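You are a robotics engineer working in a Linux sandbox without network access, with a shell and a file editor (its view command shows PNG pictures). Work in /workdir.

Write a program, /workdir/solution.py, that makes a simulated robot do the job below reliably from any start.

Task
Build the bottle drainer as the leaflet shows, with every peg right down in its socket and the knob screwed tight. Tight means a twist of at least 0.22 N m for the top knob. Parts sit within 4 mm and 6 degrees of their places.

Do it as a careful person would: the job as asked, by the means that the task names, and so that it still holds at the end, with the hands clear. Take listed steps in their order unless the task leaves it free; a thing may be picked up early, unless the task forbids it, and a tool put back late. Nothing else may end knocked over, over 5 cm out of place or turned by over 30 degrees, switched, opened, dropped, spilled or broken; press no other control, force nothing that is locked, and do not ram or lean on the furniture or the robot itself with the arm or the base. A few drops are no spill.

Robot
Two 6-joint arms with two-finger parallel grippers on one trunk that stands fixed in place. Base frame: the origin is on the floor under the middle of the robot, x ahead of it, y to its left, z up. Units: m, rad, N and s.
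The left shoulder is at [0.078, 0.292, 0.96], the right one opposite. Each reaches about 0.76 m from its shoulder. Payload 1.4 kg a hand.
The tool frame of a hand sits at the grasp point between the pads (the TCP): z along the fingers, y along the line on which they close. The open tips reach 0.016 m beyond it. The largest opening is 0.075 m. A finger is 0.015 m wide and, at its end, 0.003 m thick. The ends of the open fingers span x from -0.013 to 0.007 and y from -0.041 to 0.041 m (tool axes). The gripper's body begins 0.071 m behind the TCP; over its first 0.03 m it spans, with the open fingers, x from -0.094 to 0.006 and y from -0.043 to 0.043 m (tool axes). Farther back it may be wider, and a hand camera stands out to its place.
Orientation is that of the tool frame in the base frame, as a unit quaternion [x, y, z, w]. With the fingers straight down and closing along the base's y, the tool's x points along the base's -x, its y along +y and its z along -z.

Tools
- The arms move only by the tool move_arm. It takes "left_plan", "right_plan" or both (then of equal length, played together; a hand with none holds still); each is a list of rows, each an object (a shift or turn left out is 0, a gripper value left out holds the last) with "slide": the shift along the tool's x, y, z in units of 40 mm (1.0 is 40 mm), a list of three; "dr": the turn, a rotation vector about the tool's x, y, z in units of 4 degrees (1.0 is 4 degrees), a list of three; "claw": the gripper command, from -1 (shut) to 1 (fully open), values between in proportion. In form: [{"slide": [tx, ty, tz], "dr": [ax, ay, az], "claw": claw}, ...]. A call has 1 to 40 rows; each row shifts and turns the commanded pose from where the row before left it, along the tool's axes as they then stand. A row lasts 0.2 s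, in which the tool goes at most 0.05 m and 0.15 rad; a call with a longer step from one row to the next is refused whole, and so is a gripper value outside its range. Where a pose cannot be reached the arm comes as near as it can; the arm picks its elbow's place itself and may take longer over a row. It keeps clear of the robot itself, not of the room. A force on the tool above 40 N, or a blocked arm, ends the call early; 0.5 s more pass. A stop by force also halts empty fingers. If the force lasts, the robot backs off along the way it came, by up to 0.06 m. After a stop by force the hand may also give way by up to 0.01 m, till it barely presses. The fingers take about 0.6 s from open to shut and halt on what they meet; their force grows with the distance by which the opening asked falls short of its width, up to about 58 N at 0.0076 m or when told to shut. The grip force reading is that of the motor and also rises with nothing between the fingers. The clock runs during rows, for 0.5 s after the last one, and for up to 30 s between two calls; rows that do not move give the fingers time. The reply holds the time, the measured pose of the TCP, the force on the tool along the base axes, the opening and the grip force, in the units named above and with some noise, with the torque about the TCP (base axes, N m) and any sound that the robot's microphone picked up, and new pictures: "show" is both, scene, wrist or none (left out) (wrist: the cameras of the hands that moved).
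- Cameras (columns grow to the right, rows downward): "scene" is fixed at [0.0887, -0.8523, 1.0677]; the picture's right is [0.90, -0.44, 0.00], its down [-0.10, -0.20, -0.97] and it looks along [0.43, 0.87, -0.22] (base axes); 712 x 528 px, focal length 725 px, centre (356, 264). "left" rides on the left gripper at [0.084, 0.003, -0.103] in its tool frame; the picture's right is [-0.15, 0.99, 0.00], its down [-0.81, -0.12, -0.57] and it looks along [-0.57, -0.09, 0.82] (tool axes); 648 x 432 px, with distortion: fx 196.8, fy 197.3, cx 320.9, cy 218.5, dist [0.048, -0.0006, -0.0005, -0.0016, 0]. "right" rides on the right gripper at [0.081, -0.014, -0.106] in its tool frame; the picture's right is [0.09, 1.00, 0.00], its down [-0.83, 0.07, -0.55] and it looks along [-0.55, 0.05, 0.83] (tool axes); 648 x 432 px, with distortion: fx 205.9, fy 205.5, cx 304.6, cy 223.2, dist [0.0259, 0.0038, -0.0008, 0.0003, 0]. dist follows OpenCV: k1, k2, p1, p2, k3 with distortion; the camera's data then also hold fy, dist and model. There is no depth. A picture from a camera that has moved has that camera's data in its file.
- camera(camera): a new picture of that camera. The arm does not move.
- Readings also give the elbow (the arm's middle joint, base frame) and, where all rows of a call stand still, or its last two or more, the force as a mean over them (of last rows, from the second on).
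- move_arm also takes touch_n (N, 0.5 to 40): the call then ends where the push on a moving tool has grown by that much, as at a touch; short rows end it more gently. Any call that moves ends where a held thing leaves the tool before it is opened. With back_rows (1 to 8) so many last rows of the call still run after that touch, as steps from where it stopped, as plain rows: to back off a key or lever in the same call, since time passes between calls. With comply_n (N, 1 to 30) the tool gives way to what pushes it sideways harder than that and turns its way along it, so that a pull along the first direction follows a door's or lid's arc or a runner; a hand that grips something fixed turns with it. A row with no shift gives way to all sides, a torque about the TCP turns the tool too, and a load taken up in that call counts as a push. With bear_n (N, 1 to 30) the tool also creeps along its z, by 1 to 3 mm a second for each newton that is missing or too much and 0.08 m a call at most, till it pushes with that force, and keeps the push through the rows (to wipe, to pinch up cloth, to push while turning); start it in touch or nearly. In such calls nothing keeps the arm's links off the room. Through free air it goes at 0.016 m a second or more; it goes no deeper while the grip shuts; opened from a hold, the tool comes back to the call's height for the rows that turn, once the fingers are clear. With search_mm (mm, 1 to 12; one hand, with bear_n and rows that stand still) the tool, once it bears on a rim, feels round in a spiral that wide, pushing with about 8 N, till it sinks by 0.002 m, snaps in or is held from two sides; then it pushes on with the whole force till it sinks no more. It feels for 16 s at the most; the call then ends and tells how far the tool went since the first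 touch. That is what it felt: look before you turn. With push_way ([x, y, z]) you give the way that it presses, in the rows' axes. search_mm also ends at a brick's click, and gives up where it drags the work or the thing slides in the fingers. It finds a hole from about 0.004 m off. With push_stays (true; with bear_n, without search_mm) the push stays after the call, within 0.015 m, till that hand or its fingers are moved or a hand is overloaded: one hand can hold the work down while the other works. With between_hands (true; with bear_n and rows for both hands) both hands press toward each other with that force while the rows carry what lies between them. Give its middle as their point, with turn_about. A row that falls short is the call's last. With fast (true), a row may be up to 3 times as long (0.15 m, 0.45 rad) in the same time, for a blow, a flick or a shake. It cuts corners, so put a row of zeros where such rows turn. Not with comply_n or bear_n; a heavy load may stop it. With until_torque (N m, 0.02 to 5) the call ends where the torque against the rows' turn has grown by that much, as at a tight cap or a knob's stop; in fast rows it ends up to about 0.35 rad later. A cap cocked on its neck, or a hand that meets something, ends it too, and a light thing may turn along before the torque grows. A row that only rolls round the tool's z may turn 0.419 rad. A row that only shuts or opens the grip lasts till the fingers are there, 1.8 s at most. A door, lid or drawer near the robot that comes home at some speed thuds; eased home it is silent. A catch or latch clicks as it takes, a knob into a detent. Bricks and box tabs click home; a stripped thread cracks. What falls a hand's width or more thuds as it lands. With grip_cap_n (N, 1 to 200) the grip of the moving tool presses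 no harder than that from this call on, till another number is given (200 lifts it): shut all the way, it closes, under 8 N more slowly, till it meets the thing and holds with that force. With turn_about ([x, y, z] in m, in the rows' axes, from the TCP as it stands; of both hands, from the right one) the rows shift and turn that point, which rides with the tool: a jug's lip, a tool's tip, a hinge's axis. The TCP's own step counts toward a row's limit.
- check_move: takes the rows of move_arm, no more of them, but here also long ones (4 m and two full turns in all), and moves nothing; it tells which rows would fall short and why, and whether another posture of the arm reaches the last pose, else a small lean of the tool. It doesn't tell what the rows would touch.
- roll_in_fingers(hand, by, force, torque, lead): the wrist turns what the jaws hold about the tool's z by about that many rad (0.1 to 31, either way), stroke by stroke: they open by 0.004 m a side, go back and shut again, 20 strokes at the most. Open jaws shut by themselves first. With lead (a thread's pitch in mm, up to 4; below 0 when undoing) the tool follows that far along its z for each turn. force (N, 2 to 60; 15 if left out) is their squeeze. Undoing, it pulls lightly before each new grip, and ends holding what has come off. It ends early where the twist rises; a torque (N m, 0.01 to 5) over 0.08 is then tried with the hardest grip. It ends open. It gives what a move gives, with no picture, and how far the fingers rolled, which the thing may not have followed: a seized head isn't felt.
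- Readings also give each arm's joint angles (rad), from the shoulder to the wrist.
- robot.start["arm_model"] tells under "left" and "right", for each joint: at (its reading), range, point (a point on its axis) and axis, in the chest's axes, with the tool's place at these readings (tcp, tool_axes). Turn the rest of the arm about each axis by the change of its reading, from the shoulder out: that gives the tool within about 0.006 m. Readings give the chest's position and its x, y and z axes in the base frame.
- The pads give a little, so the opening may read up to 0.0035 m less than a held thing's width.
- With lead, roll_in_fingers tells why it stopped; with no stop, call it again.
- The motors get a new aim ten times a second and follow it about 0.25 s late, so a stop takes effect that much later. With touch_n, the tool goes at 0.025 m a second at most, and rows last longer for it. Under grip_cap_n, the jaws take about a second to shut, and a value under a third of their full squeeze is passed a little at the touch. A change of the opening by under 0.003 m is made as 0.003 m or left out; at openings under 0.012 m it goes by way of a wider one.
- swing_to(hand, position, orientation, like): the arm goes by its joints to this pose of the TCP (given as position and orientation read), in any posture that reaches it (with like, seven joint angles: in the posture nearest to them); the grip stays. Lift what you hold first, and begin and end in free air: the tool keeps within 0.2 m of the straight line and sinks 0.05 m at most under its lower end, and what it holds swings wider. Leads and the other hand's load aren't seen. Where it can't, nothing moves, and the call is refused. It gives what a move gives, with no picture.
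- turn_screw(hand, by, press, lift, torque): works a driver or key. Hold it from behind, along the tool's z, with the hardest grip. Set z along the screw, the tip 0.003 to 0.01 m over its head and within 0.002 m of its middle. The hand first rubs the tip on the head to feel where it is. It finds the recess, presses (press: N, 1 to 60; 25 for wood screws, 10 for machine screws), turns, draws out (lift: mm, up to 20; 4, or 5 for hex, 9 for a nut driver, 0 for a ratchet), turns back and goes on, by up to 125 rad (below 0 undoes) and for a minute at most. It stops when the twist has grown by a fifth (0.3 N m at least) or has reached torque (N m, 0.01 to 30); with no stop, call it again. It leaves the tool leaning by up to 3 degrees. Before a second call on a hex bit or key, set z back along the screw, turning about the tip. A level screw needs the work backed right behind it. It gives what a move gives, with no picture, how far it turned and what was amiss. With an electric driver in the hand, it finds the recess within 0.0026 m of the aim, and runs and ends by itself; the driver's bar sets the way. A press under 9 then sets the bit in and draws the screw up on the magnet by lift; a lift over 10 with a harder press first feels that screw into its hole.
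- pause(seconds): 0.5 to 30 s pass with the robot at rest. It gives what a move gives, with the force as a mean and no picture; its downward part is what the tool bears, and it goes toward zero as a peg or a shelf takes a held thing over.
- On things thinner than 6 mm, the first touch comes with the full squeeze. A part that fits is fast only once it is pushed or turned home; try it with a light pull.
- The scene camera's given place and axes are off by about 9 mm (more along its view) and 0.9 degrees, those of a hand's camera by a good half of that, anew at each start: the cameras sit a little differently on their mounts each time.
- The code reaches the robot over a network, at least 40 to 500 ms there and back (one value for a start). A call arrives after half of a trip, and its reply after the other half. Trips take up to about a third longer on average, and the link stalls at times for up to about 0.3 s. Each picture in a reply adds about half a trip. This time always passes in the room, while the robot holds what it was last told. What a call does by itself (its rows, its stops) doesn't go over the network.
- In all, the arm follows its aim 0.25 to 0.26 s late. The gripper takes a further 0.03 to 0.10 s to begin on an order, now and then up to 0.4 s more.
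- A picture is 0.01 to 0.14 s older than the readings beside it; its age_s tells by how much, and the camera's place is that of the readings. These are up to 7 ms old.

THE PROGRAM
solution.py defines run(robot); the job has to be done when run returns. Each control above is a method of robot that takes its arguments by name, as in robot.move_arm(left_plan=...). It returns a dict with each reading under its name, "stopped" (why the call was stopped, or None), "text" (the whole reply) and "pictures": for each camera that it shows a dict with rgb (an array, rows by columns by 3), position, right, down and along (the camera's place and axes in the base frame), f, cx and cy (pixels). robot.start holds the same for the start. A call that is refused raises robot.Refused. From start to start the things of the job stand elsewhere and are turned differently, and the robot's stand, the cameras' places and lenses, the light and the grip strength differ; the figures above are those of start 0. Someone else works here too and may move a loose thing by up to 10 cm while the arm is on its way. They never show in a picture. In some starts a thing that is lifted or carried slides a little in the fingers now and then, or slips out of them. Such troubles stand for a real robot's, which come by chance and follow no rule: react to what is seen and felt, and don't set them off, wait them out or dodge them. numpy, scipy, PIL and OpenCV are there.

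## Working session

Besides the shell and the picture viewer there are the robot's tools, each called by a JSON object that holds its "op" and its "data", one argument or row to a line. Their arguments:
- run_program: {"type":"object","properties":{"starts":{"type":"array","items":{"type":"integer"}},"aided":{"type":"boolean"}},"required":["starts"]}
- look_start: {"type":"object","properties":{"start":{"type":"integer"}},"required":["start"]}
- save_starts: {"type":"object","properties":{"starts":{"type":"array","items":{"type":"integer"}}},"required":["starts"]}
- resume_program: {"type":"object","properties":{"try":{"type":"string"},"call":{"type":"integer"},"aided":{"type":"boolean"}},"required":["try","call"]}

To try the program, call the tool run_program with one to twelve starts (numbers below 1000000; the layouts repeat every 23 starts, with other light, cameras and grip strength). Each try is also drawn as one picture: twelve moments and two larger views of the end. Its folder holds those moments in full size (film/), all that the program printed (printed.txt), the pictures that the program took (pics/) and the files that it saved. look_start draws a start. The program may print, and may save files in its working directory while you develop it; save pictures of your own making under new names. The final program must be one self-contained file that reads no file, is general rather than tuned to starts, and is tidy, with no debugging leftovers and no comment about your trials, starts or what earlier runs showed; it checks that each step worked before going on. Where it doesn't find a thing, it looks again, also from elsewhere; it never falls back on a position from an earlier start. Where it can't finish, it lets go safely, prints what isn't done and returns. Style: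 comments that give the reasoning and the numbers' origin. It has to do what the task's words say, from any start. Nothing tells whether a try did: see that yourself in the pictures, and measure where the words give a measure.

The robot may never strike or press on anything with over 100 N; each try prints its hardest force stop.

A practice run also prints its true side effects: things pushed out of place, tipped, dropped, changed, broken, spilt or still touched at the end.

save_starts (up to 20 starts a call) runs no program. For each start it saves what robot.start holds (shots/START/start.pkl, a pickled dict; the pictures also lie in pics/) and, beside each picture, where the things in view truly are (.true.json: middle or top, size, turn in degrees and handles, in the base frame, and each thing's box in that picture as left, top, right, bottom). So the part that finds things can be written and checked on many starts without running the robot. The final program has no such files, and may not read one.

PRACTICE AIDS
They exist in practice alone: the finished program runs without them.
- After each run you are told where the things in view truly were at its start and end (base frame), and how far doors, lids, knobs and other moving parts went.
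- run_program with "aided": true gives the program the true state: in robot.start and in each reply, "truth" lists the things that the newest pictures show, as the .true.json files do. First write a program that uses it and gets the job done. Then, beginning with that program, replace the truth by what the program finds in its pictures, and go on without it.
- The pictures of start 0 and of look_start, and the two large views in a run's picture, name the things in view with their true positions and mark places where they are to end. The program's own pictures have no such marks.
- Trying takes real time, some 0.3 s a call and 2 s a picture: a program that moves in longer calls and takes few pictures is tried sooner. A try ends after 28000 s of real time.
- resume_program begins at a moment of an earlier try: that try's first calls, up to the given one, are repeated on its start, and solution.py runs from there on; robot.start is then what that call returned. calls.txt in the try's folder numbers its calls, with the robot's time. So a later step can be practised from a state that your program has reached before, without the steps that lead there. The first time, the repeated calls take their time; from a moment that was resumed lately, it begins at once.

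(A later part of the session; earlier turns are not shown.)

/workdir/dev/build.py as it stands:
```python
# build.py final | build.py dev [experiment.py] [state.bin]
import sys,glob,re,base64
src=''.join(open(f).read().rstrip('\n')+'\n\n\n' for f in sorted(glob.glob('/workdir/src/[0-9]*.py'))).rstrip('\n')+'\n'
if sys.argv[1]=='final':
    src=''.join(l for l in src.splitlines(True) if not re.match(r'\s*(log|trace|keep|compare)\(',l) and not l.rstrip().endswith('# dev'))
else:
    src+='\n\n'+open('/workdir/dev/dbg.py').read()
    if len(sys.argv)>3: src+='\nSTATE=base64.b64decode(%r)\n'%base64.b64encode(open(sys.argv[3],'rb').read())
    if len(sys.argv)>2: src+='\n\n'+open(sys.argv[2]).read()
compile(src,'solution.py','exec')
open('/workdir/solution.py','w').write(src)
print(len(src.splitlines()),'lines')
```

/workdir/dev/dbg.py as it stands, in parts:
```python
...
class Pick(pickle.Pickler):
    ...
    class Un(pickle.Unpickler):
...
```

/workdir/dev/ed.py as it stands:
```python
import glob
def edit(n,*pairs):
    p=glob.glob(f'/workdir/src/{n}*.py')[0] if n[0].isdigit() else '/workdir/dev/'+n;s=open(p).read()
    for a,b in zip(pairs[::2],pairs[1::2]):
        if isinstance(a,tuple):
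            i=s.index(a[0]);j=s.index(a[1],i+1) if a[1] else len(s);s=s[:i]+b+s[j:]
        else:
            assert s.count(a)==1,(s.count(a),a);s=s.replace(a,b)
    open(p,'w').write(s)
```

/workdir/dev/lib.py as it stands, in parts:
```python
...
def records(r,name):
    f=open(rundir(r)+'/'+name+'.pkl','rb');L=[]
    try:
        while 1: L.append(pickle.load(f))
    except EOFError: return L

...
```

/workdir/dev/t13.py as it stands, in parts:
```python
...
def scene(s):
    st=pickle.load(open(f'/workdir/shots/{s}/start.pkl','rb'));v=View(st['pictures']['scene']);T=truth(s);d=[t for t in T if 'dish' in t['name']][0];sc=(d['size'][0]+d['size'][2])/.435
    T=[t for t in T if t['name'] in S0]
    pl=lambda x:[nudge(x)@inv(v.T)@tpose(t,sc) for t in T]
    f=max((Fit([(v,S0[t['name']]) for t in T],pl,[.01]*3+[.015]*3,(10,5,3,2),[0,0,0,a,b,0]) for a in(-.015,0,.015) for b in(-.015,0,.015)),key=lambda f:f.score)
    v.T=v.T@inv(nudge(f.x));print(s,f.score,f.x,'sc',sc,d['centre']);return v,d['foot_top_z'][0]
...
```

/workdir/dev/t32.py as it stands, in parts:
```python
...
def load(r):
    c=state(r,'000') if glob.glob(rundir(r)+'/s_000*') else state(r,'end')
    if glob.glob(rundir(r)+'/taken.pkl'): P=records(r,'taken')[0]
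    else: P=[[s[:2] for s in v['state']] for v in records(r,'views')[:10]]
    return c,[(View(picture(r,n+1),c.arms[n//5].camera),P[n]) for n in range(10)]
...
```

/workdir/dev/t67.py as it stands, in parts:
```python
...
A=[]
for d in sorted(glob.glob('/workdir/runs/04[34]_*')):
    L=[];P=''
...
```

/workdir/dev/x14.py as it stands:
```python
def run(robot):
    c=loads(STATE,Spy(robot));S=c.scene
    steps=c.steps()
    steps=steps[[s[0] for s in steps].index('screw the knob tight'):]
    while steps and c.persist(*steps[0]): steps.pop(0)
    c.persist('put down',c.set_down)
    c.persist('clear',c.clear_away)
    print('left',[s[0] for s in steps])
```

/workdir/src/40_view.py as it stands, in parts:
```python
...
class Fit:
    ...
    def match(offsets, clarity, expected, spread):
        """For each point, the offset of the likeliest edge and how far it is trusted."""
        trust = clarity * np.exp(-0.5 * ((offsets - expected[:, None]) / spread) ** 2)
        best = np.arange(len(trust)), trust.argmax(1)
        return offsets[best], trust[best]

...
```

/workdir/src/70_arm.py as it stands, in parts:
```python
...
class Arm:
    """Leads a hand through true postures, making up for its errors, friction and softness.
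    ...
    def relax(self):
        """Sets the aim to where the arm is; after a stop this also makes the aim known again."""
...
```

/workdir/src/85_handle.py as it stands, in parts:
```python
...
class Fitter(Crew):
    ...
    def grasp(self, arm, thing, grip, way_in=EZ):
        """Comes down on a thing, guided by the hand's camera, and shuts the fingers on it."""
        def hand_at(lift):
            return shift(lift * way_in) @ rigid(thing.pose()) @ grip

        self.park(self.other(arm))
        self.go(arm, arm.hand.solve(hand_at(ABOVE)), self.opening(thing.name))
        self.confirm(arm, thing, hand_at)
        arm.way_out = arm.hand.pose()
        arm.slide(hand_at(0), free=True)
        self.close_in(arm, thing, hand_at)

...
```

```bash
cd /workdir/dev; sed -i 's/self\.other(arm)/arm.other/g' ../src/*.py; python - <<'E'
from ed import edit
edit('80','''        self.arms = [Arm(robot, self.scene.belief, name, side) for name, side in (('left', -1), ('right', 1))]
        self.scene.cameras = [arm.camera for arm in self.arms]

    def other(self, arm):
        return self.arms[arm is self.arms[0]]
''','''        self.arms = left, right = Arm(robot, self.scene.belief, 'left', -1), Arm(robot, self.scene.belief, 'right', 1)
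        left.other, right.other, self.scene.cameras = right, left, [left.camera, right.camera]
''')
edit('70','''            if why:
                self.relax()
''','''            if why:
                self.relax()
                self.other.relax()      # a stop resets the aims of both arms
''','''        self.way_out = None     # the pose''','''        self.other = None       # the other arm
        self.way_out = None     # the pose''')
E
grep -n "def loads" -A22 dbg.py; grep -n "self.arms" ../src/*.py | cut -c1-140; ls ../runs/044_start226/*.bin | sed -n 14,26p; grep -n "^done" ../runs/044_start226/dbg.txt | sed -n 14,18p
```

```text
30:def loads(b, robot=None):
31-    import io
32-    class Un(pickle.Unpickler):
33-        def persistent_load(s, i):
34-            if i == 'robot': return robot
35-            k, n = i.split(':')
36-            return globals()[n] if k == 'class' else {**SHAPES, 'keyed': KEYED_DISH}[n]
37-    return Un(io.BytesIO(zlib.decompress(b))).load()
38-def trace(crew, arm, view, T0):
39-    S = crew.scene; DBG['n'] += 1; E = inv(T0) @ arm.hand.pose()
40-    who = '<'.join(f.name for f in traceback.extract_stack()[-2:-6:-1] if f.name not in ('look', 'run', '<module>', '_run_code'))
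41-    rep = ' '.join('%s%s %.2f/%d' % (t.name[:3], '!' * t.lost, S.support(view, t), S.tally(view, t)[1]) for t in S.things if t in view.report and (t.name != 'peg' or t.parent not in S.racks))
42-    log(1, 'P%d c%d t%.0f' % (DBG['n'], DBG['calls'], DBG['t']), arm.name, who, (E[:3, 3]*1e3).round(1), rep, 'z %.4f s %.3f' % (S.table.height, S.table.scale))
43-    for t in S.things:
44-        if t.parent is arm.hand: log(1, '   in hand', (t.in_parent()[:3, 3]*1e3).round(1), t.in_parent()[:3, 2], 'x', (S.belief.x[t.at]*1e3).round(1), 'gap', arm.hand.gap)
45-    if DBG['save']:
46-        with open('views.pkl', 'ab') as f: pickle.dump(dict(n=DBG['n'], shot=view.shot, arm=arm.name, state=[(a.hand.motors, a.hand.drive, a.hand.gap) for a in crew.arms], T=view.camera.pose(), who=who), f)
47-        cv2.imwrite('o%03d.jpg' % DBG['n'], overlay(S, view, 1.5, '%d %s %s' % (DBG['n'], arm.name[0], who))[..., ::-1], [1, 85])
48-def keep(crew, name):
49-    if DBG['states']: open('s_%s_c%d.bin' % (name, DBG['calls']), 'wb').write(dumps(crew))
50-_view_init = View.__init__
51-def _init(s, picture, camera):
52-    _view_init(s, picture, camera); s.shot = DBG['shots']
../src/80_job.py:12:        self.arms = left, right = Arm(robot, self.scene.belief, 'left', -1), Arm(robot, self.scene.belief, 'right', 1)
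../src/80_job.py:16:        return sorted(self.arms, key=lambda arm: norm(point - shoulder(arm.side)))
../src/80_job.py:57:        for arm in self.arms:
../src/80_job.py:67:        for arm in self.arms:
../src/80_job.py:72:                taken.append((arm.view(), [(a.hand.motors, a.hand.drive) for a in self.arms]))
../src/80_job.py:83:                for arm, posture in zip(self.arms, postures):
../src/85_handle.py:129:        for arm in self.arms:
../src/88_turn.py:28:        for arm in self.arms:
../src/88_turn.py:79:        costs = np.array([Space(self.scene, arm, opening, alone=True).cost(poses, -MM) for arm in self.arms])
../src/88_turn.py:84:        arm, grip = self.arms[k], grips[best]
../src/90_main.py:36:        return next(((arm, t) for arm in self.arms for t in self.scene.things if t.parent is arm.hand), None)
../src/90_main.py:229:        for arm in self.arms:
../src/90_main.py:255:        for arm in self.arms:
../runs/044_start226/s_301_c301.bin
../runs/044_start226/s_308_c308.bin
../runs/044_start226/s_336_c336.bin
../runs/044_start226/s_361_c361.bin
../runs/044_start226/s_518_c518.bin
../runs/044_start226/s_548_c548.bin
../runs/044_start226/s_577_c577.bin
../runs/044_start226/s_605_c605.bin
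../runs/044_start226/s_622_c622.bin
../runs/044_start226/s_657_c657.bin
../runs/044_start226/s_739_c739.bin
../runs/044_start226/s_772_c772.bin
../runs/044_start226/s_778_c778.bin
1520:done fit the spacer 631.0
1583:done fit the red hub 699.4
1625:done fit the knob 769.2
1836:done screw the knob tight 1085.5
1882:done fit peg 1 in the red hub 1139.3
```

```bash
cd /workdir/dev; python - <<'E'
from ed import edit
edit('dbg.py','''    return Un(io.BytesIO(zlib.decompress(b))).load()
''','''    c = Un(io.BytesIO(zlib.decompress(b))).load()
    c.arms[0].other, c.arms[1].other = c.arms[::-1]
    return c
''')
E
cat > t70.py <<'E'
from lib import *
import re,collections
N=collections.Counter()
for d in sorted(glob.glob('/workdir/runs/04[34]_*')):
    for n,x in records(d.split('/')[-1].replace('_start','_'),'calls'):
        for l in x.get('text','').split('\n'):
            if not re.match(r'(left|right)_|time|chest',l): N[n,re.sub(r'-?\d+\.?\d*','#',l)[:170]]+=1
for k,v in N.most_common(30): print(v,k)
E
OMP_NUM_THREADS=1 python t70.py; cd ..; python dev/build.py dev dev/x14.py runs/044_start226/s_361_c361.bin
```

```text
8800 ('move_arm', "right joints allow a turn about the tool's z of: [#, #]")
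5009 ('move_arm', "left joints allow a turn about the tool's z of: [#, #]")
4534 ('camera', 'taken')
38 ('move_arm', 'stopped in row # (right hand): the torque grew by the amount asked; the commanded pose is now the measured one')
8 ('move_arm', 'stopped in row # (left hand): the torque grew by the amount asked; the commanded pose is now the measured one')
1 ('move_arm', 'stopped in row # (left hand): the held thing left the tool; the commanded pose is now the measured one')
1 ('move_arm', 'stopped in row # (right hand): the held thing left the tool; the commanded pose is now the measured one')
2798 lines
```

{"op": "resume_program", "data": {
  "try": "044_start226",
  "call": 361,
  "aided": true
}}

```text
start 226: the program ran to its end; ended at 1541 s after 376 calls; force stops 0; side effects: none; picture: runs/045_start226/film.png
truly, at the start (base frame, m): drip dish middle [0.547, -0.051, 0.825], turned -116.0 degrees; green hub middle [0.704, 0.268, 0.749], turned 134.0 degrees; red hub middle [0.303, -0.108, 0.749], turned -139.0 degrees; drainer peg middle [0.54, 0.29, 0.785], turned -171.0 degrees; drainer peg middle [0.591, 0.281, 0.785], turned -65.0 degrees; drainer peg middle [0.532, 0.244, 0.785], turned 177.0 degrees; drainer peg middle [0.583, 0.236, 0.785], turned -57.0 degrees; drainer peg middle [0.524, 0.198, 0.785], turned 2.0 degrees; drainer peg middle [0.575, 0.19, 0.785], turned -20.0 degrees; drainer peg middle [0.409, -0.243, 0.785], turned 42.0 degrees; drainer peg middle [0.46, -0.235, 0.785], turned -66.0 degrees; drainer peg middle [0.415, -0.289, 0.785], turned 11.0 degrees; drainer peg middle [0.466, -0.281, 0.785], turned -66.0 degrees; drainer peg middle [0.422, -0.335, 0.785], turned -139.0 degrees; drainer peg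 middle [0.473, -0.327, 0.785], turned 179.0 degrees; wooden spacer middle [0.628, -0.369, 0.749], turned -68.0 degrees
truly, at the end (base frame, m): drip dish middle [0.541, -0.053, 0.825], turned 3.0 degrees; green hub middle [0.541, -0.052, 0.78], turned -117.0 degrees; red hub middle [0.541, -0.053, 0.893], turned 2.0 degrees; drainer peg middle [0.481, -0.056, 0.811], turned -73.0 degrees; drainer peg middle [0.488, -0.086, 0.924], turned -114.0 degrees; drainer peg middle [0.486, -0.024, 0.924], turned -106.0 degrees; drainer peg middle [0.514, -0.106, 0.811], turned 93.0 degrees; drainer peg middle [0.543, -0.115, 0.924], turned 154.0 degrees; drainer peg middle [0.569, 0.001, 0.811], turned -178.0 degrees; drainer peg middle [0.602, -0.049, 0.811], turned 68.0 degrees; drainer peg middle [0.508, -0.002, 0.811], turned -145.0 degrees; drainer peg middle [0.594, -0.081, 0.924], turned 172.0 degrees; drainer peg middle [0.592, -0.021, 0.925], turned 69.0 degrees; drainer peg middle [0.538, 0.008, 0.924], turned 19.0 degrees; wooden spacer middle [0.54, -0.053, 0.837], turned 131.0 degrees; top knob middle [0.541, -0.053, 0.939], turned -110.0 degrees
left []
```

```bash
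cd /workdir/dev; sed -i "s#runs/04\[34\]_\*'#runs/'+sys.argv[1]+'_*'#" t67.py; OMP_NUM_THREADS=1 python t67.py 045 | sed 's/  */ /g' | cut -c1-200; grep -E "at grasp|at 10" ../runs/045_start226/dbg.txt | tail -16; cd ..; python dev/build.py final; python dev/lint.py; awk 'length>120' solution.py; cp solution.py dev/final_v5.py; cp -r src dev/src_bak14; wc solution.py
```

```text
92 [[-4.5 -1.8 1.9 2.1 2.3]
 [ 5.1 11.2 20. 23.5 26.3]]
   at grasp [-0.6  1.3  2.5]
   at grasp [ 0.8 -0.1  0.3]
   at grasp [ 0.5 -0.1 -0.8]
   at 10 [ 0.1 -0.7 11.2]
   at grasp [ 0.3 -0.3  0.2]
   at 10 [ 0.4 -0.6  9.8]
   at grasp [-0.  -0.2 -0.9]
   at 10 [-1.1  0.4 11.9]
   at grasp [ 0.7 -0.8  0.4]
   at 10 [-0.5 -1.1 10.9]
   at grasp [-1.6  0.3 -0.6]
   at grasp [-2.5 -1.  -0.9]
   at grasp [ 1.3 -1.7  0.3]
   at 10 [1.6 1.5 9.9]
   at grasp [ 0.7  0.3 -0.7]
   at 10 [2.7 0.3 8.7]
2656 lines
unused def run
undefined []
  2656  16768 130548 solution.py
```

```bash
cd /workdir; sed -n 1,330p solution.py
```

```text
"""Builds the bottle drainer in the leaflet's order: green hub, its six pegs, spacer, red hub, knob, six pegs.

The arms' readings are off by millimetres and degrees, while a peg has about a millimetre of play at
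its socket. So everything is steered by the hand cameras. Models of the parts are fitted to the
edges in each picture, and one Kalman filter keeps the parts' poses together with the errors of
arms and cameras, the table's height and the parts' scale. Moves are planned in true postures and
turned into aims that allow for the joints' friction and softness.

Each step is checked by sight or by feel. A failed check raises Trouble, and the step is taken up
again from what is then seen.
"""

import collections
import contextlib
import functools
import itertools

import cv2
import numpy as np
from scipy.linalg import block_diag
from scipy.sparse.csgraph import dijkstra
from scipy.spatial import ConvexHull
from scipy.spatial.transform import Rotation

MM = 0.001
DEG = np.pi / 180
EX, EY, EZ = np.eye(3)
DICE = np.random.default_rng(0)


# ---------------------------------------------------------------- geometry

def norm(v):
    return np.linalg.norm(v, axis=-1)


def unit(v):
    v = np.asarray(v, float)
    return v / np.maximum(norm(v), 1e-12)[..., None]


def rot(v):
    """Rotation matrix of a rotation vector."""
    return cv2.Rodrigues(np.array(v, float))[0]


def rotvec(R):
    """Rotation vector of a rotation matrix (OpenCV's own rounds tiny turns to zero)."""
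    v = np.array([R[2, 1] - R[1, 2], R[0, 2] - R[2, 0], R[1, 0] - R[0, 1]]) / 2
    sine, cosine = norm(v), (np.trace(R[:3, :3]) - 1) / 2
    if cosine < -0.99:
        return cv2.Rodrigues(np.array(R[:3, :3]))[0].ravel()
    return v if sine < 1e-9 else v * np.arctan2(sine, cosine) / sine


def swing(a, b):
    """The smallest rotation that takes direction a to direction b."""
    return rot(unit(np.cross(a, b)) * angle(a, b))


def pose(R=np.eye(3), p=(0, 0, 0)):
    T = np.eye(4)
    T[:3, :3], T[:3, 3] = R, p
    return T


def shift(p):
    return pose(p=p)


def turn(v):
    return pose(rot(v))


def nudge(v):
    """Pose from a shift and a rotation vector."""
    return pose(rot(v[3:6]), v[:3])


def zoom(s):
    return np.diag([s, s, s, 1.0])


inv = np.linalg.inv


def apply(T, X):
    return np.asarray(X) @ T[:3, :3].T + T[:3, 3]


def skew(v):
    return np.array([[0, -v[2], v[1]], [v[2], 0, -v[0]], [-v[1], v[0], 0]])


def adjoint(T):
    """Takes a twist (shift, then turn) in the axes of T to one about the base's origin."""
    A = np.zeros((6, 6))
    A[:3, :3] = A[3:, 3:] = T[:3, :3]
    A[:3, 3:] = skew(T[:3, 3]) @ T[:3, :3]
    return A


def rigid(T):
    """The pose without its scale."""
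    return T @ zoom(1 / norm(T[:3, 0]))


def angle(a, b):
    return np.arctan2(norm(np.cross(a, b)), (a * b).sum(-1))


def heading(T):
    """How far a pose is turned about z."""
    return np.arctan2(T[1, 0], T[0, 0])


def wrap(value, period):
    return (value + period / 2) % period - period / 2


# ---------------------------------------------------------------- shapes

SMOOTH = 1  # tag for a rounded edge, which shows only as part of the outline
DARK = 2    # the same on a black body: dark against light


def beads(a, b, r, least=0.0):
    """A row of overlapping balls from a to b."""
    n = 1 + int(np.ceil(norm(b - a) / max(1.3 * r, least)))
    return np.c_[np.linspace(a, b, n), np.full(n, r)]


class Shape:
    """A rigid body: convex solids (they hide and collide) and points along the edges it shows."""

    PLANES = 14     # a twelve-sided prism with its two ends

    def __init__(self, spacing=2.5 * MM):
        self.spacing = spacing
        self.planes = np.zeros((0, self.PLANES, 4))
        self.bounds = np.zeros((0, 4))      # a ball round each solid
        self.creases = np.zeros((0, 13))    # point, tangent, two face normals, tag
        self.flanks = np.zeros((0, 10))     # centre, axis, radius, slope, side, tag
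        self.balls = np.zeros((0, 4))       # what stands for the body while it is moved about

    def solid(self, corners):
        corners = np.asarray(corners, float)
        faces = ConvexHull(corners).equations
        faces = faces[[i for i, f in enumerate(faces) if not np.any(norm(faces[:i] - f) < 1e-6)]]
        self.planes = np.concatenate([self.planes, np.resize(faces, (1, self.PLANES, 4))])
        middle = corners.mean(0)
        self.bounds = np.vstack([self.bounds, [*middle, norm(corners - middle).max()]])

    def rod(self, r, z0, z1, T=np.eye(4), sides=12, r1=None):
        ring = self.ring(sides)
        self.solid(apply(T, np.vstack([r * ring + z0 * EZ, (r1 or r) * ring + z1 * EZ])))

    def box(self, low, high, T=np.eye(4)):
        self.solid(apply(T, list(itertools.product(*zip(low, high)))))

    def beads(self, a, b, r, least=0.0):
        self.balls = np.vstack([self.balls, beads(a, b, r, least)])

    @staticmethod
    def ring(n, phase=0.0):
        a = 2 * np.pi * (np.arange(n) + phase) / n
        return np.c_[np.cos(a), np.sin(a), np.zeros(n)]

    def steps(self, length):
        n = max(1, int(round(length / self.spacing)))
        return (np.arange(n)[:, None] + 0.5) / n

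    def add(self, T, X, t, n1, n2, tag):
        vectors = [np.broadcast_to(v, X.shape) @ T[:3, :3].T for v in (t, n1, n2)]
        rows = np.hstack([apply(T, X), *vectors, np.full((len(X), 1), tag)])
        self.creases = np.vstack([self.creases, rows])

    def line(self, a, b, n1, n2, T=np.eye(4), tag=0):
        a, b = np.asarray(a, float), np.asarray(b, float)
        self.add(T, a + self.steps(norm(b - a)) * (b - a), unit(b - a), n1, n2, tag)

    def lathe(self, profile, T=np.eye(4), sides=0, tag=0):
        """Edges of a turned (or many-sided) body; the (r, z) profile has the body on its left."""
        profile = np.asarray(profile, float)
        along = np.diff(profile, axis=0)
        normals = unit(np.c_[along[:, 1], -along[:, 0]])
        corner, face = self.ring(sides or 1), self.ring(sides or 1, 0.5)

        def lift(rz, radial):
            return rz[0] * radial + rz[1] * EZ

        for p, n1, n2 in zip(profile[1:], normals, normals[1:]):
            for k in range(sides):
                self.line(lift(p, corner[k - 1]), lift(p, corner[k]),
                          lift(n1, face[k - 1]), lift(n2, face[k - 1]), T, tag)
            if not sides:
                u = self.ring(min(150, max(12, len(self.steps(2 * np.pi * p[0])))))
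                self.add(T, lift(p, u), np.cross(EZ, u), lift(n1, u), lift(n2, u), tag)
        for a, b, n in zip(profile, profile[1:], normals):
            if n[0] < 0.3:
                continue
            for k in range(sides):
                self.line(lift(a, corner[k]), lift(b, corner[k]),
                          lift(n, face[k - 1]), lift(n, face[k]), T, tag)
            if not sides:
                rows = [[*apply(T, z * EZ), *T[:3, 2], r, n[1] / n[0], side, tag]
                        for side in (-1, 1) for r, z in a + self.steps(norm(b - a)) * (b - a)]
                self.flanks = np.vstack([self.flanks, rows])

    def torus(self, radius, z, r):
        u = self.ring(120)
        for side in (-1, 1):
            rows = np.c_[radius * u + z * EZ, np.cross(EZ, u), np.tile([r, 0, side, 0], (len(u), 1))]
            self.flanks = np.vstack([self.flanks, rows])

    def edges(self, eye):
        """Points, tangents, outward directions, tags, and which of them face an eye at this place."""
        X, t, n1, n2 = (self.creases[:, i:i + 3] for i in (0, 3, 6, 9))
        to_eye = unit(eye - X)
        back, front = np.sort([(n1 * to_eye).sum(1), (n2 * to_eye).sum(1)], axis=0)
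        facing = (front > 0.08) & ((self.creases[:, 12] == 0) | (back < 0.08))
        c, axis = self.flanks[:, :3], self.flanks[:, 3:6]
        r, slope, side = (self.flanks[:, i:i + 1] for i in (6, 7, 8))
        height = ((eye - c) * axis).sum(1, keepdims=True)
        radial = eye - c - height * axis
        cosine = (r - slope * height) / np.maximum(norm(radial), 1e-9)[:, None]
        sine = np.sqrt(np.maximum(1 - cosine ** 2, 0))
        u = unit(cosine * radial + side * sine * np.cross(axis, radial))
        return (np.vstack([X, c + r * u]), np.vstack([t, unit(axis - slope * u)]),
                np.vstack([n1 + n2, u]), np.r_[self.creases[:, 12], self.flanks[:, 9]],
                np.r_[facing, np.abs(cosine[:, 0]) < 0.97])

    def placed(self, T, grow=0.0):
        """Planes and bounding balls of the solids at pose T (which may hold a scale)."""
        s = norm(T[:3, 0])
        planes = self.planes @ inv(T) * s - [0, 0, 0, grow]
        return planes, np.c_[apply(T, self.bounds[:, :3]), self.bounds[:, 3] * s + 2 * max(grow, 0)]


def merge(solids):
    solids = list(solids) or [Shape().placed(np.eye(4))]
    return np.concatenate([s[0] for s in solids]), np.concatenate([s[1] for s in solids])


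def hidden(X, solids):
    """Which points have a solid between them and the origin."""
    planes, bounds = solids
    near = np.clip(X @ bounds[:, :3].T / (X * X).sum(1)[:, None], 0, 1)
    i, k = np.nonzero(norm(near[..., None] * X[:, None] - bounds[:, :3]) < bounds[:, 3])
    rate = np.einsum('npj,nj->np', planes[k, :, :3], X[i]) + 1e-12
    cross = -planes[k, :, 3] / rate
    enter = np.where(rate < 0, cross, 0).max(1, initial=0)
    leave = np.where(rate > 0, cross, 1).min(1, initial=1)
    out = np.zeros(len(X), bool)
    out[i[enter < leave]] = True
    return out


# ---------------------------------------------------------------- the drainer's parts
# Sizes are those of a set at scale 1, measured in close-up pictures; all parts of a set share one
# scale, which the cameras find. Each part's origin is the middle of its foot, with z up.

STACK = 55 * MM         # height of a hub, and of the spacer
BOSS = 30 * MM          # top of the dish's boss, on which the stack rests
POST = 203 * MM         # tip of the post's threaded stud
HEX_TOP = 184 * MM      # where the post's taper ends and its full hexagon begins
RIM = 113.4 * MM        # radius of the dish's blue rim
SOCKET = 28 * MM        # depth of a hub's socket
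RACK_TOP = 28 * MM
HEX = turn(30 * DEG * EZ)       # the hexagons have their flats on the x axis


def mm(*values):
    return np.array(values, float) * MM


def mouth(azimuth):
    """Pose of a socket's mouth on its hub; the sockets lean outward by 35 degrees."""
    return turn(azimuth * EZ) @ pose(rot(35 * DEG * EY), mm(41.45, 0, 33.4))


# The green sockets stand on the hexagon's flats, the red ones on its corners.
MOUTHS = {name: [mouth((first + 60 * k) * DEG) for k in range(6)]
          for name, first in (('green hub', 0), ('red hub', 30))}
RACK_HOLES = [shift(mm(x, y, 5)) for x in (-25, 25) for y in (-45, 0, 45)]


def dish_shape(keyed):
    """Until it is known which way the post's hexagon faces, the post counts as round."""
    s = Shape()
    s.lathe(mm((0, 0), (98.1, 0), (98.1, 2)))
    s.torus(RIM, 30.9 * MM, 2.76 * MM)
    s.lathe(mm((21.4, 14.8), (21.4, 15.8), (19.8, 30), (0, 30)))
    r = 9.22 if keyed else 8.8
    s.lathe(mm((r, 32), (r, 184), (4.4, 193.6)), HEX, sides=6 if keyed else 0)
    s.lathe(mm((3.65, 194.6), (3.65, 202.7), (0, 202.7)))
    s.rod(*mm(97, 0, 14), r1=104 * MM)
    s.rod(*mm(20, 0, 30))
    s.rod(*mm(r, 0, 184), HEX, sides=6 if keyed else 12)
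    s.rod(*mm(3.65, 184, 202.7))
    ring = s.ring(14)
    for a, b in zip(ring, np.roll(ring, 1, 0)):
        s.solid([r * u + z * EZ for u in (a, b) for r, z in mm((100, 14), (104, 14), (114, 28), (117, 28))])
    return s


def hub_shape(mouths):
    s = Shape()
    s.lathe(mm((32.7, 0), (32.7, 0.4), (0, 0.4)))
    s.lathe(mm((16.15, 2), (16.15, 54.9), (9.55, 54.9), (9.55, 0)), HEX, sides=6)
    s.rod(*mm(32.7, 0, 1))
    s.rod(*mm(16.15, 0, 54.9), HEX, sides=6)
    s.beads(mm(0, 0, 10), mm(0, 0, 45), 17 * MM)
    for T in mouths:
        s.lathe(mm((10.17, -36), (10.17, 0), (7.9, 0), (6.8, -2)), T)
        s.rod(*mm(10.17, -38, 0), T)
        s.beads(*apply(T, mm((0, 0, -32), (0, 0, -5))), 12 * MM)
    return s


def spacer_shape():
    s = Shape()
    s.lathe(mm((9.5, 0), (16, 0), (16, 55.2), (9.5, 55.2), (9.5, 0)))
    s.rod(*mm(16, 0, 55.2))
    s.beads(mm(0, 0, 10), mm(0, 0, 45), 18 * MM)
    return s


def knob_shape():
    s = Shape(1.5 * MM)
```

{"op": "run_program", "data": {
  "starts": [230,231,232,233,234,235,236,237,238,239,240,241]
}}

```text
start 230: the simulator could not run this start; take another

start 231: the simulator could not run this start; take another

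start 232: the simulator could not run this start; take another

start 233: the simulator could not run this start; take another

start 234: the simulator could not run this start; take another

start 235: the simulator could not run this start; take another

start 236: the simulator could not run this start; take another

start 237: the simulator could not run this start; take another

start 238: the simulator could not run this start; take another

start 239: the simulator could not run this start; take another

start 240: the simulator could not run this start; take another

start 241: the simulator could not run this start; take another
```

```bash
cd /workdir; ls runs | tail -15; ls -la runs/046* 2>/dev/null | head -30; df -h /workdir /tmp; du -sh runs; free -m
```

```text
044_start227
044_start228
045_start226
046_start230
046_start231
046_start232
046_start233
046_start234
046_start235
046_start236
046_start237
046_start238
046_start239
046_start240
046_start241
runs/046_start230:
total 144
drwxr-xr-x   4 agent agent   4096 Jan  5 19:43 .
drwxr-xr-x 205 agent agent   4096 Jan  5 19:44 ..
drwxr-xr-x   2 agent agent   4096 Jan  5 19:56 .link
drwxr-xr-x   2 agent agent   4096 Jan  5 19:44 pics
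-rw-r--r--   1 agent agent      0 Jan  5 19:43 printed.txt
-rw-r--r--   1 agent agent 130548 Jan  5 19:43 solution.py

runs/046_start231:
total 144
drwxr-xr-x   4 agent agent   4096 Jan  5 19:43 .
drwxr-xr-x 205 agent agent   4096 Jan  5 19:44 ..
drwxr-xr-x   2 agent agent   4096 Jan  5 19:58 .link
drwxr-xr-x   2 agent agent   4096 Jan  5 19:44 pics
-rw-r--r--   1 agent agent      0 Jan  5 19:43 printed.txt
-rw-r--r--   1 agent agent 130548 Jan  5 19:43 solution.py

runs/046_start232:
total 144
drwxr-xr-x   4 agent agent   4096 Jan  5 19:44 .
drwxr-xr-x 205 agent agent   4096 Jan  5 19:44 ..
drwxr-xr-x   2 agent agent   4096 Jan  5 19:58 .link
drwxr-xr-x   2 agent agent   4096 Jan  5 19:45 pics
-rw-r--r--   1 agent agent      0 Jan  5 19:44 printed.txt
-rw-r--r--   1 agent agent 130548 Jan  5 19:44 solution.py

runs/046_start233:
total 144
drwxr-xr-x   4 agent agent   4096 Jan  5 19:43 .
Filesystem      Size  Used Avail Use% Mounted on
/dev/vda        252G   16G   66G  19% /
/dev/vda        252G   16G   66G  19% /
14G	runs
               total        used        free      shared  buff/cache   available
Mem:            3984         404        3506          13         348        3580
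Swap:              0           0           0
```

```bash
cd /workdir; for d in runs/046*; do echo $d $(ls $d/pics | wc -l) $(ls -t $d/pics | head -1) $(stat -c %y $d/pics | cut -c12-19) $(wc -c < $d/printed.txt); done; ps aux --sort=-rss | head -8 | cut -c1-200; uptime
```

```text
runs/046_start230 26 000_left.json 19:44:10 0
runs/046_start231 26 000_left.json 19:44:07 0
runs/046_start232 26 000_left.json 19:45:10 0
runs/046_start233 26 000_left.json 19:44:12 0
runs/046_start234 26 000_left.json 19:45:16 0
runs/046_start235 26 000_left.json 19:44:43 0
runs/046_start236 26 000_left.json 19:44:41 0
runs/046_start237 26 000_left.json 19:45:08 0
runs/046_start238 26 000_left.json 19:44:37 0
runs/046_start239 26 000_left.json 19:44:39 0
runs/046_start240 26 000_left.json 19:45:14 0
runs/046_start241 26 000_left.json 19:44:13 0
USER       PID %CPU %MEM    VSZ   RSS TTY      STAT START   TIME COMMAND
root         1  0.5  0.3  68708 15764 ?        S<Ll Jan04   8:08 /process_api --firecracker-init --addr 0.0.0.0:2024 --max-ws-buffer-size 32768 --block-local-connections --log-vsock-port 5002 --contro
agent      449  0.0  0.1   6112  5120 ?        Ss   Jan04   0:01 bash /dev/fd/3
agent    18068  0.0  0.1   7112  4228 ?        R    19:59   0:00 ps aux --sort=-rss
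agent    18070  0.0  0.0   7696  3464 ?        S    19:59   0:00 cut -c1-200
agent    18069  0.0  0.0   7696  3328 ?        S    19:59   0:00 head -8
agent    17933  0.0  0.0   6112  3320 ?        S    19:59   0:00 bash /dev/fd/3
 19:59:11 up 1 day,  1:43,  0 users,  load average: 6.25, 16.24, 12.31
```

```bash
cd /workdir; for d in runs/044* runs/034*; do echo $d $(ls $d/pics/*.png | sort -t/ -k4 -n | sed -n '1p;13p;14p;$p' | xargs stat -c %y | cut -c12-19); done; ls -la runs/046_start230/.link; stat -c '%n %y' runs/046*/.link | cut -c1-50; sed -n 1,29p dev/dbg.py | cut -c1-200; cat dev/build.py; env | grep -i thread; nproc
```

```text
runs/044_start208 00:00:00 00:00:00 00:00:00 00:00:00
runs/044_start214 00:00:00 00:00:00 00:00:00 00:00:00
runs/044_start219 00:00:00 00:00:00 00:00:00 00:00:00
runs/044_start220 00:00:00 00:00:00 00:00:00 00:00:00
runs/044_start221 00:00:00 00:00:00 00:00:00 00:00:00
runs/044_start222 00:00:00 00:00:00 00:00:00 00:00:00
runs/044_start223 00:00:00 00:00:00 00:00:00 00:00:00
runs/044_start224 00:00:00 00:00:00 00:00:00 00:00:00
runs/044_start225 00:00:00 00:00:00 00:00:00 00:00:00
runs/044_start226 00:00:00 00:00:00 00:00:00 00:00:00
runs/044_start227 00:00:00 00:00:00 00:00:00 00:00:00
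runs/044_start228 00:00:00 00:00:00 00:00:00 00:00:00
runs/034_start100 00:00:00 00:00:00 00:00:00 00:00:00
runs/034_start101 00:00:00 00:00:00 00:00:00 00:00:00
runs/034_start102 00:00:00 00:00:00 00:00:00 00:00:00
runs/034_start104 00:00:00 00:00:00 00:00:00 00:00:00
runs/034_start105 00:00:00 00:00:00 00:00:00 00:00:00
runs/034_start107 00:00:00 00:00:00 00:00:00 00:00:00
runs/034_start109 00:00:00 00:00:00 00:00:00 00:00:00
runs/034_start111 00:00:00 00:00:00 00:00:00 00:00:00
runs/034_start112 00:00:00 00:00:00 00:00:00 00:00:00
runs/034_start113 00:00:00 00:00:00 00:00:00 00:00:00
runs/034_start114 00:00:00 00:00:00 00:00:00 00:00:00
runs/034_start92 00:00:00 00:00:00 00:00:00 00:00:00
total 228
drwxr-xr-x 2 agent agent 4096 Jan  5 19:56 .
drwxr-xr-x 4 agent agent 4096 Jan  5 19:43 ..
-rw-r--r-- 1 agent agent 3210 Jan  1  1970 answer0
-rw-r--r-- 1 agent agent 1573 Jan  1  1970 answer1
-rw-r--r-- 1 agent agent 1717 Jan  1  1970 answer10
-rw-r--r-- 1 agent agent   86 Jan  1  1970 answer11
-rw-r--r-- 1 agent agent 1721 Jan  1  1970 answer12
-rw-r--r-- 1 agent agent   86 Jan  1  1970 answer13
-rw-r--r-- 1 agent agent 1717 Jan  1  1970 answer14
-rw-r--r-- 1 agent agent   86 Jan  1  1970 answer15
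-rw-r--r-- 1 agent agent 1711 Jan  1  1970 answer16
-rw-r--r-- 1 agent agent 1717 Jan  1  1970 answer17
-rw-r--r-- 1 agent agent   88 Jan  1  1970 answer18
-rw-r--r-- 1 agent agent 1717 Jan  1  1970 answer19
-rw-r--r-- 1 agent agent 1719 Jan  1  1970 answer2
-rw-r--r-- 1 agent agent   88 Jan  1  1970 answer20
-rw-r--r-- 1 agent agent 1727 Jan  1  1970 answer21
-rw-r--r-- 1 agent agent   88 Jan  1  1970 answer22
-rw-r--r-- 1 agent agent 1715 Jan  1  1970 answer23
-rw-r--r-- 1 agent agent   88 Jan  1  1970 answer24
-rw-r--r-- 1 agent agent 1711 Jan  1  1970 answer25
-rw-r--r-- 1 agent agent   88 Jan  1  1970 answer26
-rw-r--r-- 1 agent agent 1597 Jan  1  1970 answer3
-rw-r--r-- 1 agent agent 1725 Jan  1  1970 answer4
-rw-r--r-- 1 agent agent 1719 Jan  1  1970 answer5
-rw-r--r-- 1 agent agent 1711 Jan  1  1970 answer6
-rw-r--r-- 1 agent agent   86 Jan  1  1970 answer7
-rw-r--r-- 1 agent agent 1709 Jan  1  1970 answer8
-rw-r--r-- 1 agent agent   86 Jan  1  1970 answer9
-rw-r--r-- 1 agent agent  376 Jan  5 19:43 call1
-rw-r--r-- 1 agent agent 3519 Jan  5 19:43 call10
-rw-r--r-- 1 agent agent   61 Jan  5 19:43 call11
-rw-r--r-- 1 agent agent  835 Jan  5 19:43 call12
-rw-r--r-- 1 agent agent   61 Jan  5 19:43 call13
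-rw-r--r-- 1 agent agent 1554 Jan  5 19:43 call14
-rw-r--r-- 1 agent agent   61 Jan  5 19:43 call15
-rw-r--r-- 1 agent agent 3833 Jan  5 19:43 call16
-rw-r--r-- 1 agent agent 1587 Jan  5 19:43 call17
-rw-r--r-- 1 agent agent   62 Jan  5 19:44 call18
-rw-r--r-- 1 agent agent 1117 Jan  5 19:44 call19
-rw-r--r-- 1 agent agent 1173 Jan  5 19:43 call2
-rw-r--r-- 1 agent agent   62 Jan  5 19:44 call20
-rw-r--r-- 1 agent agent 3555 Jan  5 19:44 call21
-rw-r--r-- 1 agent agent   62 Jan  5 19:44 call22
-rw-r--r-- 1 agent agent  829 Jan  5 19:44 call23
-rw-r--r-- 1 agent agent   62 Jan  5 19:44 call24
-rw-r--r-- 1 agent agent 1533 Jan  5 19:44 call25
-rw-r--r-- 1 agent agent   62 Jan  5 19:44 call26
-rw-r--r-- 1 agent agent 3965 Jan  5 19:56 call27
-rw-r--r-- 1 agent agent  378 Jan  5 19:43 call3
-rw-r--r-- 1 agent agent 1157 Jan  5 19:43 call4
-rw-r--r-- 1 agent agent 2189 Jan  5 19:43 call5
-rw-r--r-- 1 agent agent 1873 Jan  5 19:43 call6
-rw-r--r-- 1 agent agent   61 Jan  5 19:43 call7
-rw-r--r-- 1 agent agent 1121 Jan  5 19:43 call8
-rw-r--r-- 1 agent agent   61 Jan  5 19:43 call9
-rw-r--r-- 1 agent agent    6 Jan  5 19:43 pid
-rw-r--r-- 1 agent agent    0 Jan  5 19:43 up
runs/046_start230/.link 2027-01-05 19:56:05.724042
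runs/046_start231/.link 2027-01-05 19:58:23.388036
runs/046_start232/.link 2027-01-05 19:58:52.467583
runs/046_start233/.link 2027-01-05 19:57:47.083348
runs/046_start234/.link 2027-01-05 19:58:06.046387
runs/046_start235/.link 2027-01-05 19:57:56.172037
runs/046_start236/.link 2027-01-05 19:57:29.807418
runs/046_start237/.link 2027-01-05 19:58:09.117878
runs/046_start238/.link 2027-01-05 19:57:33.084038
runs/046_start239/.link 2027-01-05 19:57:14.428039
runs/046_start240/.link 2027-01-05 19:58:01.875797
runs/046_start241/.link 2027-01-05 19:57:39.875460
# development only: printing and overlays
import pickle, time, sys, traceback, zlib, base64
np.set_printoptions(suppress=True, linewidth=200, precision=3)
DBG = dict(shots=0, level=0, n=0, calls=0, t=0, truth=[], file=None, save=True, states=True)
def log(level, *a):
    if DBG['file']: print(*a, file=DBG['file'], flush=True)
    if level <= DBG['level']: print(*a)
def overlay(scene, view, k=1.5, text=''):
    im = cv2.resize((255*(view.rgb/255.)**.8).astype(np.uint8), None, fx=k, fy=k, interpolation=cv2.INTER_CUBIC)
    if scene.known():
        o = Outline(view, scene.known(), scene.hiders(view))
        if len(o.px):
            tr = Fit.match(*view.edges_near(o.px, o.normal, o.dark, 2), np.zeros(len(o.px)), .9)[1]
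            keep = np.diff(np.r_[0, np.cumsum(o.weight)//1]) > 0
            for p, t in zip(o.px[keep], tr[keep]):
                q = ((p+.5)*k-.5)*8
                cv2.circle(im, (int(q[0]), int(q[1])), 5, (0, 255, 255) if t > .35 else (255, 0, 255), -1, cv2.LINE_AA, 3)
    im = np.ascontiguousarray(im[::-1, ::-1])
    cv2.putText(im, str(text), (5, 25), 0, 0.7, (255, 255, 0), 2)
    return im
class Pick(pickle.Pickler):
    def persistent_id(s, o):
        if isinstance(o, Spy): return 'robot'
        if isinstance(o, Shape):
            for k, v in [*SHAPES.items(), ('keyed', KEYED_DISH)]:
                if v is o: return 'shape:' + k
        if isinstance(o, type) and o.__module__ == Shape.__module__: return 'class:' + o.__name__
def dumps(o):
    import io; f = io.BytesIO(); Pick(f, 2).dump(o); return zlib.compress(f.getvalue(), 1)
# build.py final | build.py dev [experiment.py] [state.bin]
import sys,glob,re,base64
src=''.join(open(f).read().rstrip('\n')+'\n\n\n' for f in sorted(glob.glob('/workdir/src/[0-9]*.py'))).rstrip('\n')+'\n'
if sys.argv[1]=='final':
    src=''.join(l for l in src.splitlines(True) if not re.match(r'\s*(log|trace|keep|compare)\(',l) and not l.rstrip().endswith('# dev'))
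else:
    src+='\n\n'+open('/workdir/dev/dbg.py').read()
    if len(sys.argv)>3: src+='\nSTATE=base64.b64decode(%r)\n'%base64.b64encode(open(sys.argv[3],'rb').read())
    if len(sys.argv)>2: src+='\n\n'+open(sys.argv[2]).read()
compile(src,'solution.py','exec')
open('/workdir/solution.py','w').write(src)
print(len(src.splitlines()),'lines')
2
```

```bash
cd /workdir; cat src/40_view.py; python -c "
import numpy as np; print(np.__version__); c=np.show_config('dicts'); print(c['Build Dependencies']['blas'])
import threadpoolctl; print(threadpoolctl.threadpool_info())"; grep -n "def study" dev/final_v*.py
```

```text
# ---------------------------------------------------------------- fitting shapes to pictures

class Belief:
    """All that the cameras measure (arm errors, table, scale, poses), as one Gaussian."""

    def __init__(self):
        self.x, self.P = np.zeros(0), np.zeros((0, 0))

    def add(self, sigma, mean=0.0):
        at = slice(len(self.x), len(self.x) + len(sigma))
        self.x = np.r_[self.x, np.zeros(len(sigma)) + mean]
        self.P = block_diag(self.P, np.diag(np.square(sigma)))
        return at

    def forget(self, at, keep=0.0):
        self.x[at] *= keep
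        self.P[at] *= keep
        self.P[:, at] *= keep

    def loosen(self, at, spread):
        self.P[at, at] += spread @ spread.T

    def tie(self, index, source, factor):
        """Lets one unknown go along with another."""
        self.P[index] += factor * self.P[source]
        self.P[:, index] += factor * self.P[:, source]

    def measure(self, H, value, noise):
        """A Kalman update that discounts a value far from what was expected."""
        S, miss = H @ self.P @ H.T + noise, value - H @ self.x
        gain = self.P @ H.T @ inv(S) / max(1, miss @ inv(S) @ miss / (4 * len(miss)))
        self.x, self.P = self.x + gain @ miss, self.P - gain @ H @ self.P

    def save(self):
        return self.x.copy(), self.P.copy()

    def restore(self, saved):
        self.x, self.P = saved[0].copy(), saved[1].copy()


def sample(image, px):
    """The image's values between its pixels; zero outside it."""
    if not px.size:
        return np.zeros(px.shape[:-1] + image.shape[2:], image.dtype)
    flat = px.reshape(len(px), -1, 2).astype(np.float32)
    out = cv2.remap(image, flat, None, cv2.INTER_LINEAR)
    return out.reshape(px.shape[:-1] + image.shape[2:])


class View:
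    """A picture freed of lens distortion, with its colour gradients."""

    def __init__(self, picture, camera):
        rgb = np.ascontiguousarray(picture['rgb'], np.uint8)
        self.camera, self.size = camera, np.array(rgb.shape[1::-1])
        self.f, self.centre = picture['f'], np.array([picture['cx'], picture['cy']])
        ideal = np.array([[self.f, 0, self.centre[0]], [0, self.f, self.centre[1]], [0, 0, 1]])
        lens = ideal.copy()
        lens[1, 1] = picture.get('fy', self.f)
        source = cv2.initUndistortRectifyMap(lens, np.array(picture.get('dist', np.zeros(5)), float),
                                             None, ideal, tuple(self.size), cv2.CV_32FC2)[0]
        self.rgb = cv2.remap(rgb, source, None, cv2.INTER_CUBIC, borderMode=cv2.BORDER_REPLICATE)
        self.valid = np.all((source > 2) & (source < self.size - 3), axis=2)
        self.smooth = cv2.GaussianBlur(self.rgb.astype(np.float32), (0, 0), 0.6)
        self.gx = cv2.Scharr(self.smooth, -1, 1, 0) / 32
        self.gy = cv2.Scharr(self.smooth, -1, 0, 1) / 32
        self.grain = max(0.8, float(np.percentile(norm(self.gx[::3, ::3]), 45)))
        self.fields, self.report = {}, {}

    def project(self, X):
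        return self.centre + self.f * X[..., :2] / np.maximum(X[..., 2:], 1e-3)

    def inside(self, px):
        ok = np.all((px > 2) & (px < self.size - 3), axis=-1)
        at = np.where(ok[..., None], px, 0).astype(int)
        return ok & self.valid[at[..., 1], at[..., 0]]

    def agreement(self, px, normal, blur):
        """How well the picture's edges at these pixels run across these normals: -1 to 1."""
        if blur not in self.fields:
            xx, yy, xy = ((a * b).sum(2) for a, b in
                          ((self.gx, self.gx), (self.gy, self.gy), (self.gx, self.gy)))
            field = np.dstack([xx - yy, 2 * xy]) / (xx + yy + (4 * self.grain) ** 2)[..., None]
            self.fields[blur] = cv2.GaussianBlur(field, (0, 0), blur) * self.valid[..., None]
        nx, ny = normal[..., 0], normal[..., 1]
        found = sample(self.fields[blur], px)
        return found[..., 0] * (nx * nx - ny * ny) + found[..., 1] * 2 * nx * ny

    def edges_near(self, px, normal, dark, reach):
        """The picture's edges across each point: their offsets in pixels and how clear they are."""
        offsets = np.arange(-reach - 1, reach + 1.1, 0.5)
        at = np.clip(px[:, None] + offsets[:, None] * normal[:, None], 1, self.size - 2)
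        gx, gy = sample(self.gx, at), sample(self.gy, at)
        nx, ny = normal.T[:, :, None, None]
        slope = gx * nx + gy * ny
        across, along = norm(slope), norm(gx * ny - gy * nx)[:, 1:-1]
        a, b, c = across[:, :-2], across[:, 1:-1], across[:, 2:]
        peak = (b > a) & (b >= c) & (~dark[:, None] | (slope.sum(2)[:, 1:-1] > 0))
        clarity = peak * b ** 2 / (b ** 2 + 4 * along ** 2 + (2.5 * self.grain) ** 2)
        # A weak ripple beside a strong edge is that edge's halo or shadow.
        clarity *= np.minimum(1, 2 * b / (cv2.dilate(b, np.ones((1, 11), np.uint8)) + 1e-6))
        return offsets[1:-1] + 0.25 * peak * (c - a) / np.maximum(2 * b - a - c, 1e-6), clarity


class Outline:
    """The edge points that some bodies should show in a view, and how each moves with its body."""

    def __init__(self, view, bodies, hiders):
        to_camera = inv(view.camera.pose())
        poses = [to_camera @ body.pose() for body in bodies]
        solids = {h: h.shape.placed(to_camera @ h.pose(), h.halo) for h in [*hiders, *bodies]}
        columns, self.whole = [], np.zeros(len(bodies))
        for k, (body, T) in enumerate(zip(bodies, poses)):
            X, tangent, out, tag, facing = body.shape.edges(inv(T)[:3, 3])
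            X = apply(T, X)
            px = view.project(X)
            step = view.project(X + body.shape.spacing * tangent @ T[:3, :3].T) - px
            # Points less than three pixels apart share their blur and count for less.
            weight = np.minimum(norm(step) / 3, 1)
            self.whole[k] = weight[facing].sum()
            i = np.flatnonzero(facing & (X[:, 2] > 0.02) & view.inside(px))
            # Its own solids are shrunk, or they would hide the points that lie on them.
            i = i[~hidden(X[i], merge({**solids, body: body.shape.placed(T, -0.4 * MM)}.values()))]
            normal = unit(step[i] @ [[0, 1], [-1, 0]])
            outward = view.project(X[i] + MM * out[i] @ T[:3, :3].T) - px[i]
            normal *= np.where((normal * outward).sum(1) < 0, -1, 1)[:, None]
            columns.append((X[i], px[i], normal, weight[i], tag[i] == DARK, np.full(len(i), k)))
        X, self.px, self.normal, self.weight, self.dark, self.owner = map(np.concatenate, zip(*columns))
        # Each body has seven unknowns: a twist about the camera, and how far blur swells its outline.
        n = len(X)
        by_shift = np.concatenate([np.tile(view.f * np.eye(2), (n, 1, 1)),
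                                   (view.centre - self.px)[..., None]], axis=2) / X[:, 2, None, None]
        flow = np.zeros((n, 2, len(bodies), 7))
        flow[np.arange(n), :, self.owner] = np.concatenate(
            [by_shift, np.cross(X[:, None], by_shift), self.normal[..., None]], axis=2)
        self.flow = flow.reshape(n, 2, 7 * len(bodies))
        self.across = np.einsum('nij,ni->nj', self.flow, self.normal)
        self.seen = self.total(1)

    def total(self, values):
        return np.bincount(self.owner, self.weight * values, len(self.whole))


class Fit:
    """Corrects the belief until the bodies' edges lie on the picture's (a robust Kalman update).

    Afterwards seen tells how much edge each body should show and hits how much of it is there.
    """

    NOISE = 0.7     # pixels; wider than the scatter of an edge, since neighbours err together
    SLOP = np.r_[mm(0.15, 0.15, 0.3), 0.0006, 0.0006, 0.0006, 0.25]     # errors shared by a whole body

    def __init__(self, belief, view, bodies, hiders, span=35):
        prior, slop = belief.x.copy(), np.tile(self.SLOP, len(bodies)) ** 2
        self.hits, own = np.zeros(len(bodies)), np.zeros(len(slop))
        for reach in (None, 5, 3, 2):
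            line = Outline(view, bodies, hiders)
            if line.seen.sum() < 3:
                belief.x = prior
                break
            H = self.coupling(view.camera, bodies)
            S = H @ belief.P @ H.T + np.diag(slop)
            if reach is None:
                belief.x = prior + belief.P @ H.T @ np.linalg.solve(S, self.scan(view, line, S, span))
                continue
            offsets, clarity = view.edges_near(line.px, line.normal, line.dark, reach)
            mean, twists = H @ (prior - belief.x), own
            for spread in np.array([0.6, 0.5, 0.4, 0.35, 0.35]) * reach:
                found, trust = self.match(offsets, clarity, line.across @ twists, spread)
                JW = line.across.T * line.weight * trust / max(self.NOISE, 0.5 * spread) ** 2
                information = JW @ line.across
                gain = inv(np.eye(len(S)) + information @ S)
                pull = gain @ (JW @ (found - line.across @ mean))
                twists = mean + S @ pull
            belief.x, own = prior + belief.P @ H.T @ pull, slop * pull
        else:
            P = belief.P - belief.P @ H.T @ gain @ information @ H @ belief.P
            belief.P = (P + P.T) / 2
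            self.hits = line.total(self.match(offsets, clarity, line.across @ twists, 0.8)[1])
        self.seen, self.whole = line.seen, line.whole
        self.score = self.hits.sum() / max(self.seen.sum(), 4)

    @staticmethod
    def coupling(camera, bodies):
        """How each body's twist about the camera depends on the belief."""
        T = camera.pose()
        # A change of scale about the camera itself doesn't show, so only its shift is left.
        A = np.vstack([np.c_[adjoint(inv(T)), np.r_[T[:3, 3] @ T[:3, :3], 0, 0, 0]], np.zeros(7)])
        motion = camera.motion()
        return np.vstack([A @ (body.motion() - motion) for body in bodies])

    @staticmethod
    def match(offsets, clarity, expected, spread):
        """For each point, the offset of the likeliest edge and how far it is trusted."""
        trust = clarity * np.exp(-0.5 * ((offsets - expected[:, None]) / spread) ** 2)
        best = np.arange(len(trust)), trust.argmax(1)
        return offsets[best], trust[best]

    @staticmethod
    def scan(view, line, S, span):
        """Tries a grid over the least certain ways in which the outline can move; gives the best twists."""
        i = np.searchsorted(np.cumsum(line.weight), (np.arange(200) + 0.5) / 200 * line.weight.sum())
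        root = np.linalg.cholesky(S)
        modes = root @ np.linalg.svd(line.across[i] @ root, full_matrices=False)[2][:4].T
        flow = line.flow[i] @ modes
        sigma = np.percentile(np.abs(line.across[i] @ modes), 85, axis=0) + 1e-6
        step = 2.0
        while np.prod(1 + 2 * (np.minimum(3 * sigma, span) // step)) > 9000:
            step += 0.5
        grid = np.array(list(itertools.product(*(np.arange(-k, k + 1) for k in np.minimum(3 * sigma, span) // step))))
        grid *= step / sigma
        if len(grid) == 1:
            return np.zeros(len(S))
        px = line.px[i] + (grid @ flow.reshape(-1, 4).T).reshape(len(grid), -1, 2)
        score = view.agreement(px, line.normal[i], 0.6 * step).mean(1) - 0.002 * norm(grid) ** 2
        return modes @ grid[score.argmax()]


2.3.5
dev/final_v1.py:1694:    def study(self, taken):
dev/final_v2.py:1742:    def study(self, taken):
dev/final_v3.py:1745:    def study(self, taken):
dev/final_v4.py:1749:    def study(self, taken):
dev/final_v5.py:1763:    def study(self, taken):Traceback (most recent call last):
  File "<string>", line 3, in <module>
    import threadpoolctl; print(threadpoolctl.threadpool_info())
    ^^^^^^^^^^^^^^^^^^^^
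ModuleNotFoundError: No module named 'threadpoolctl'
```

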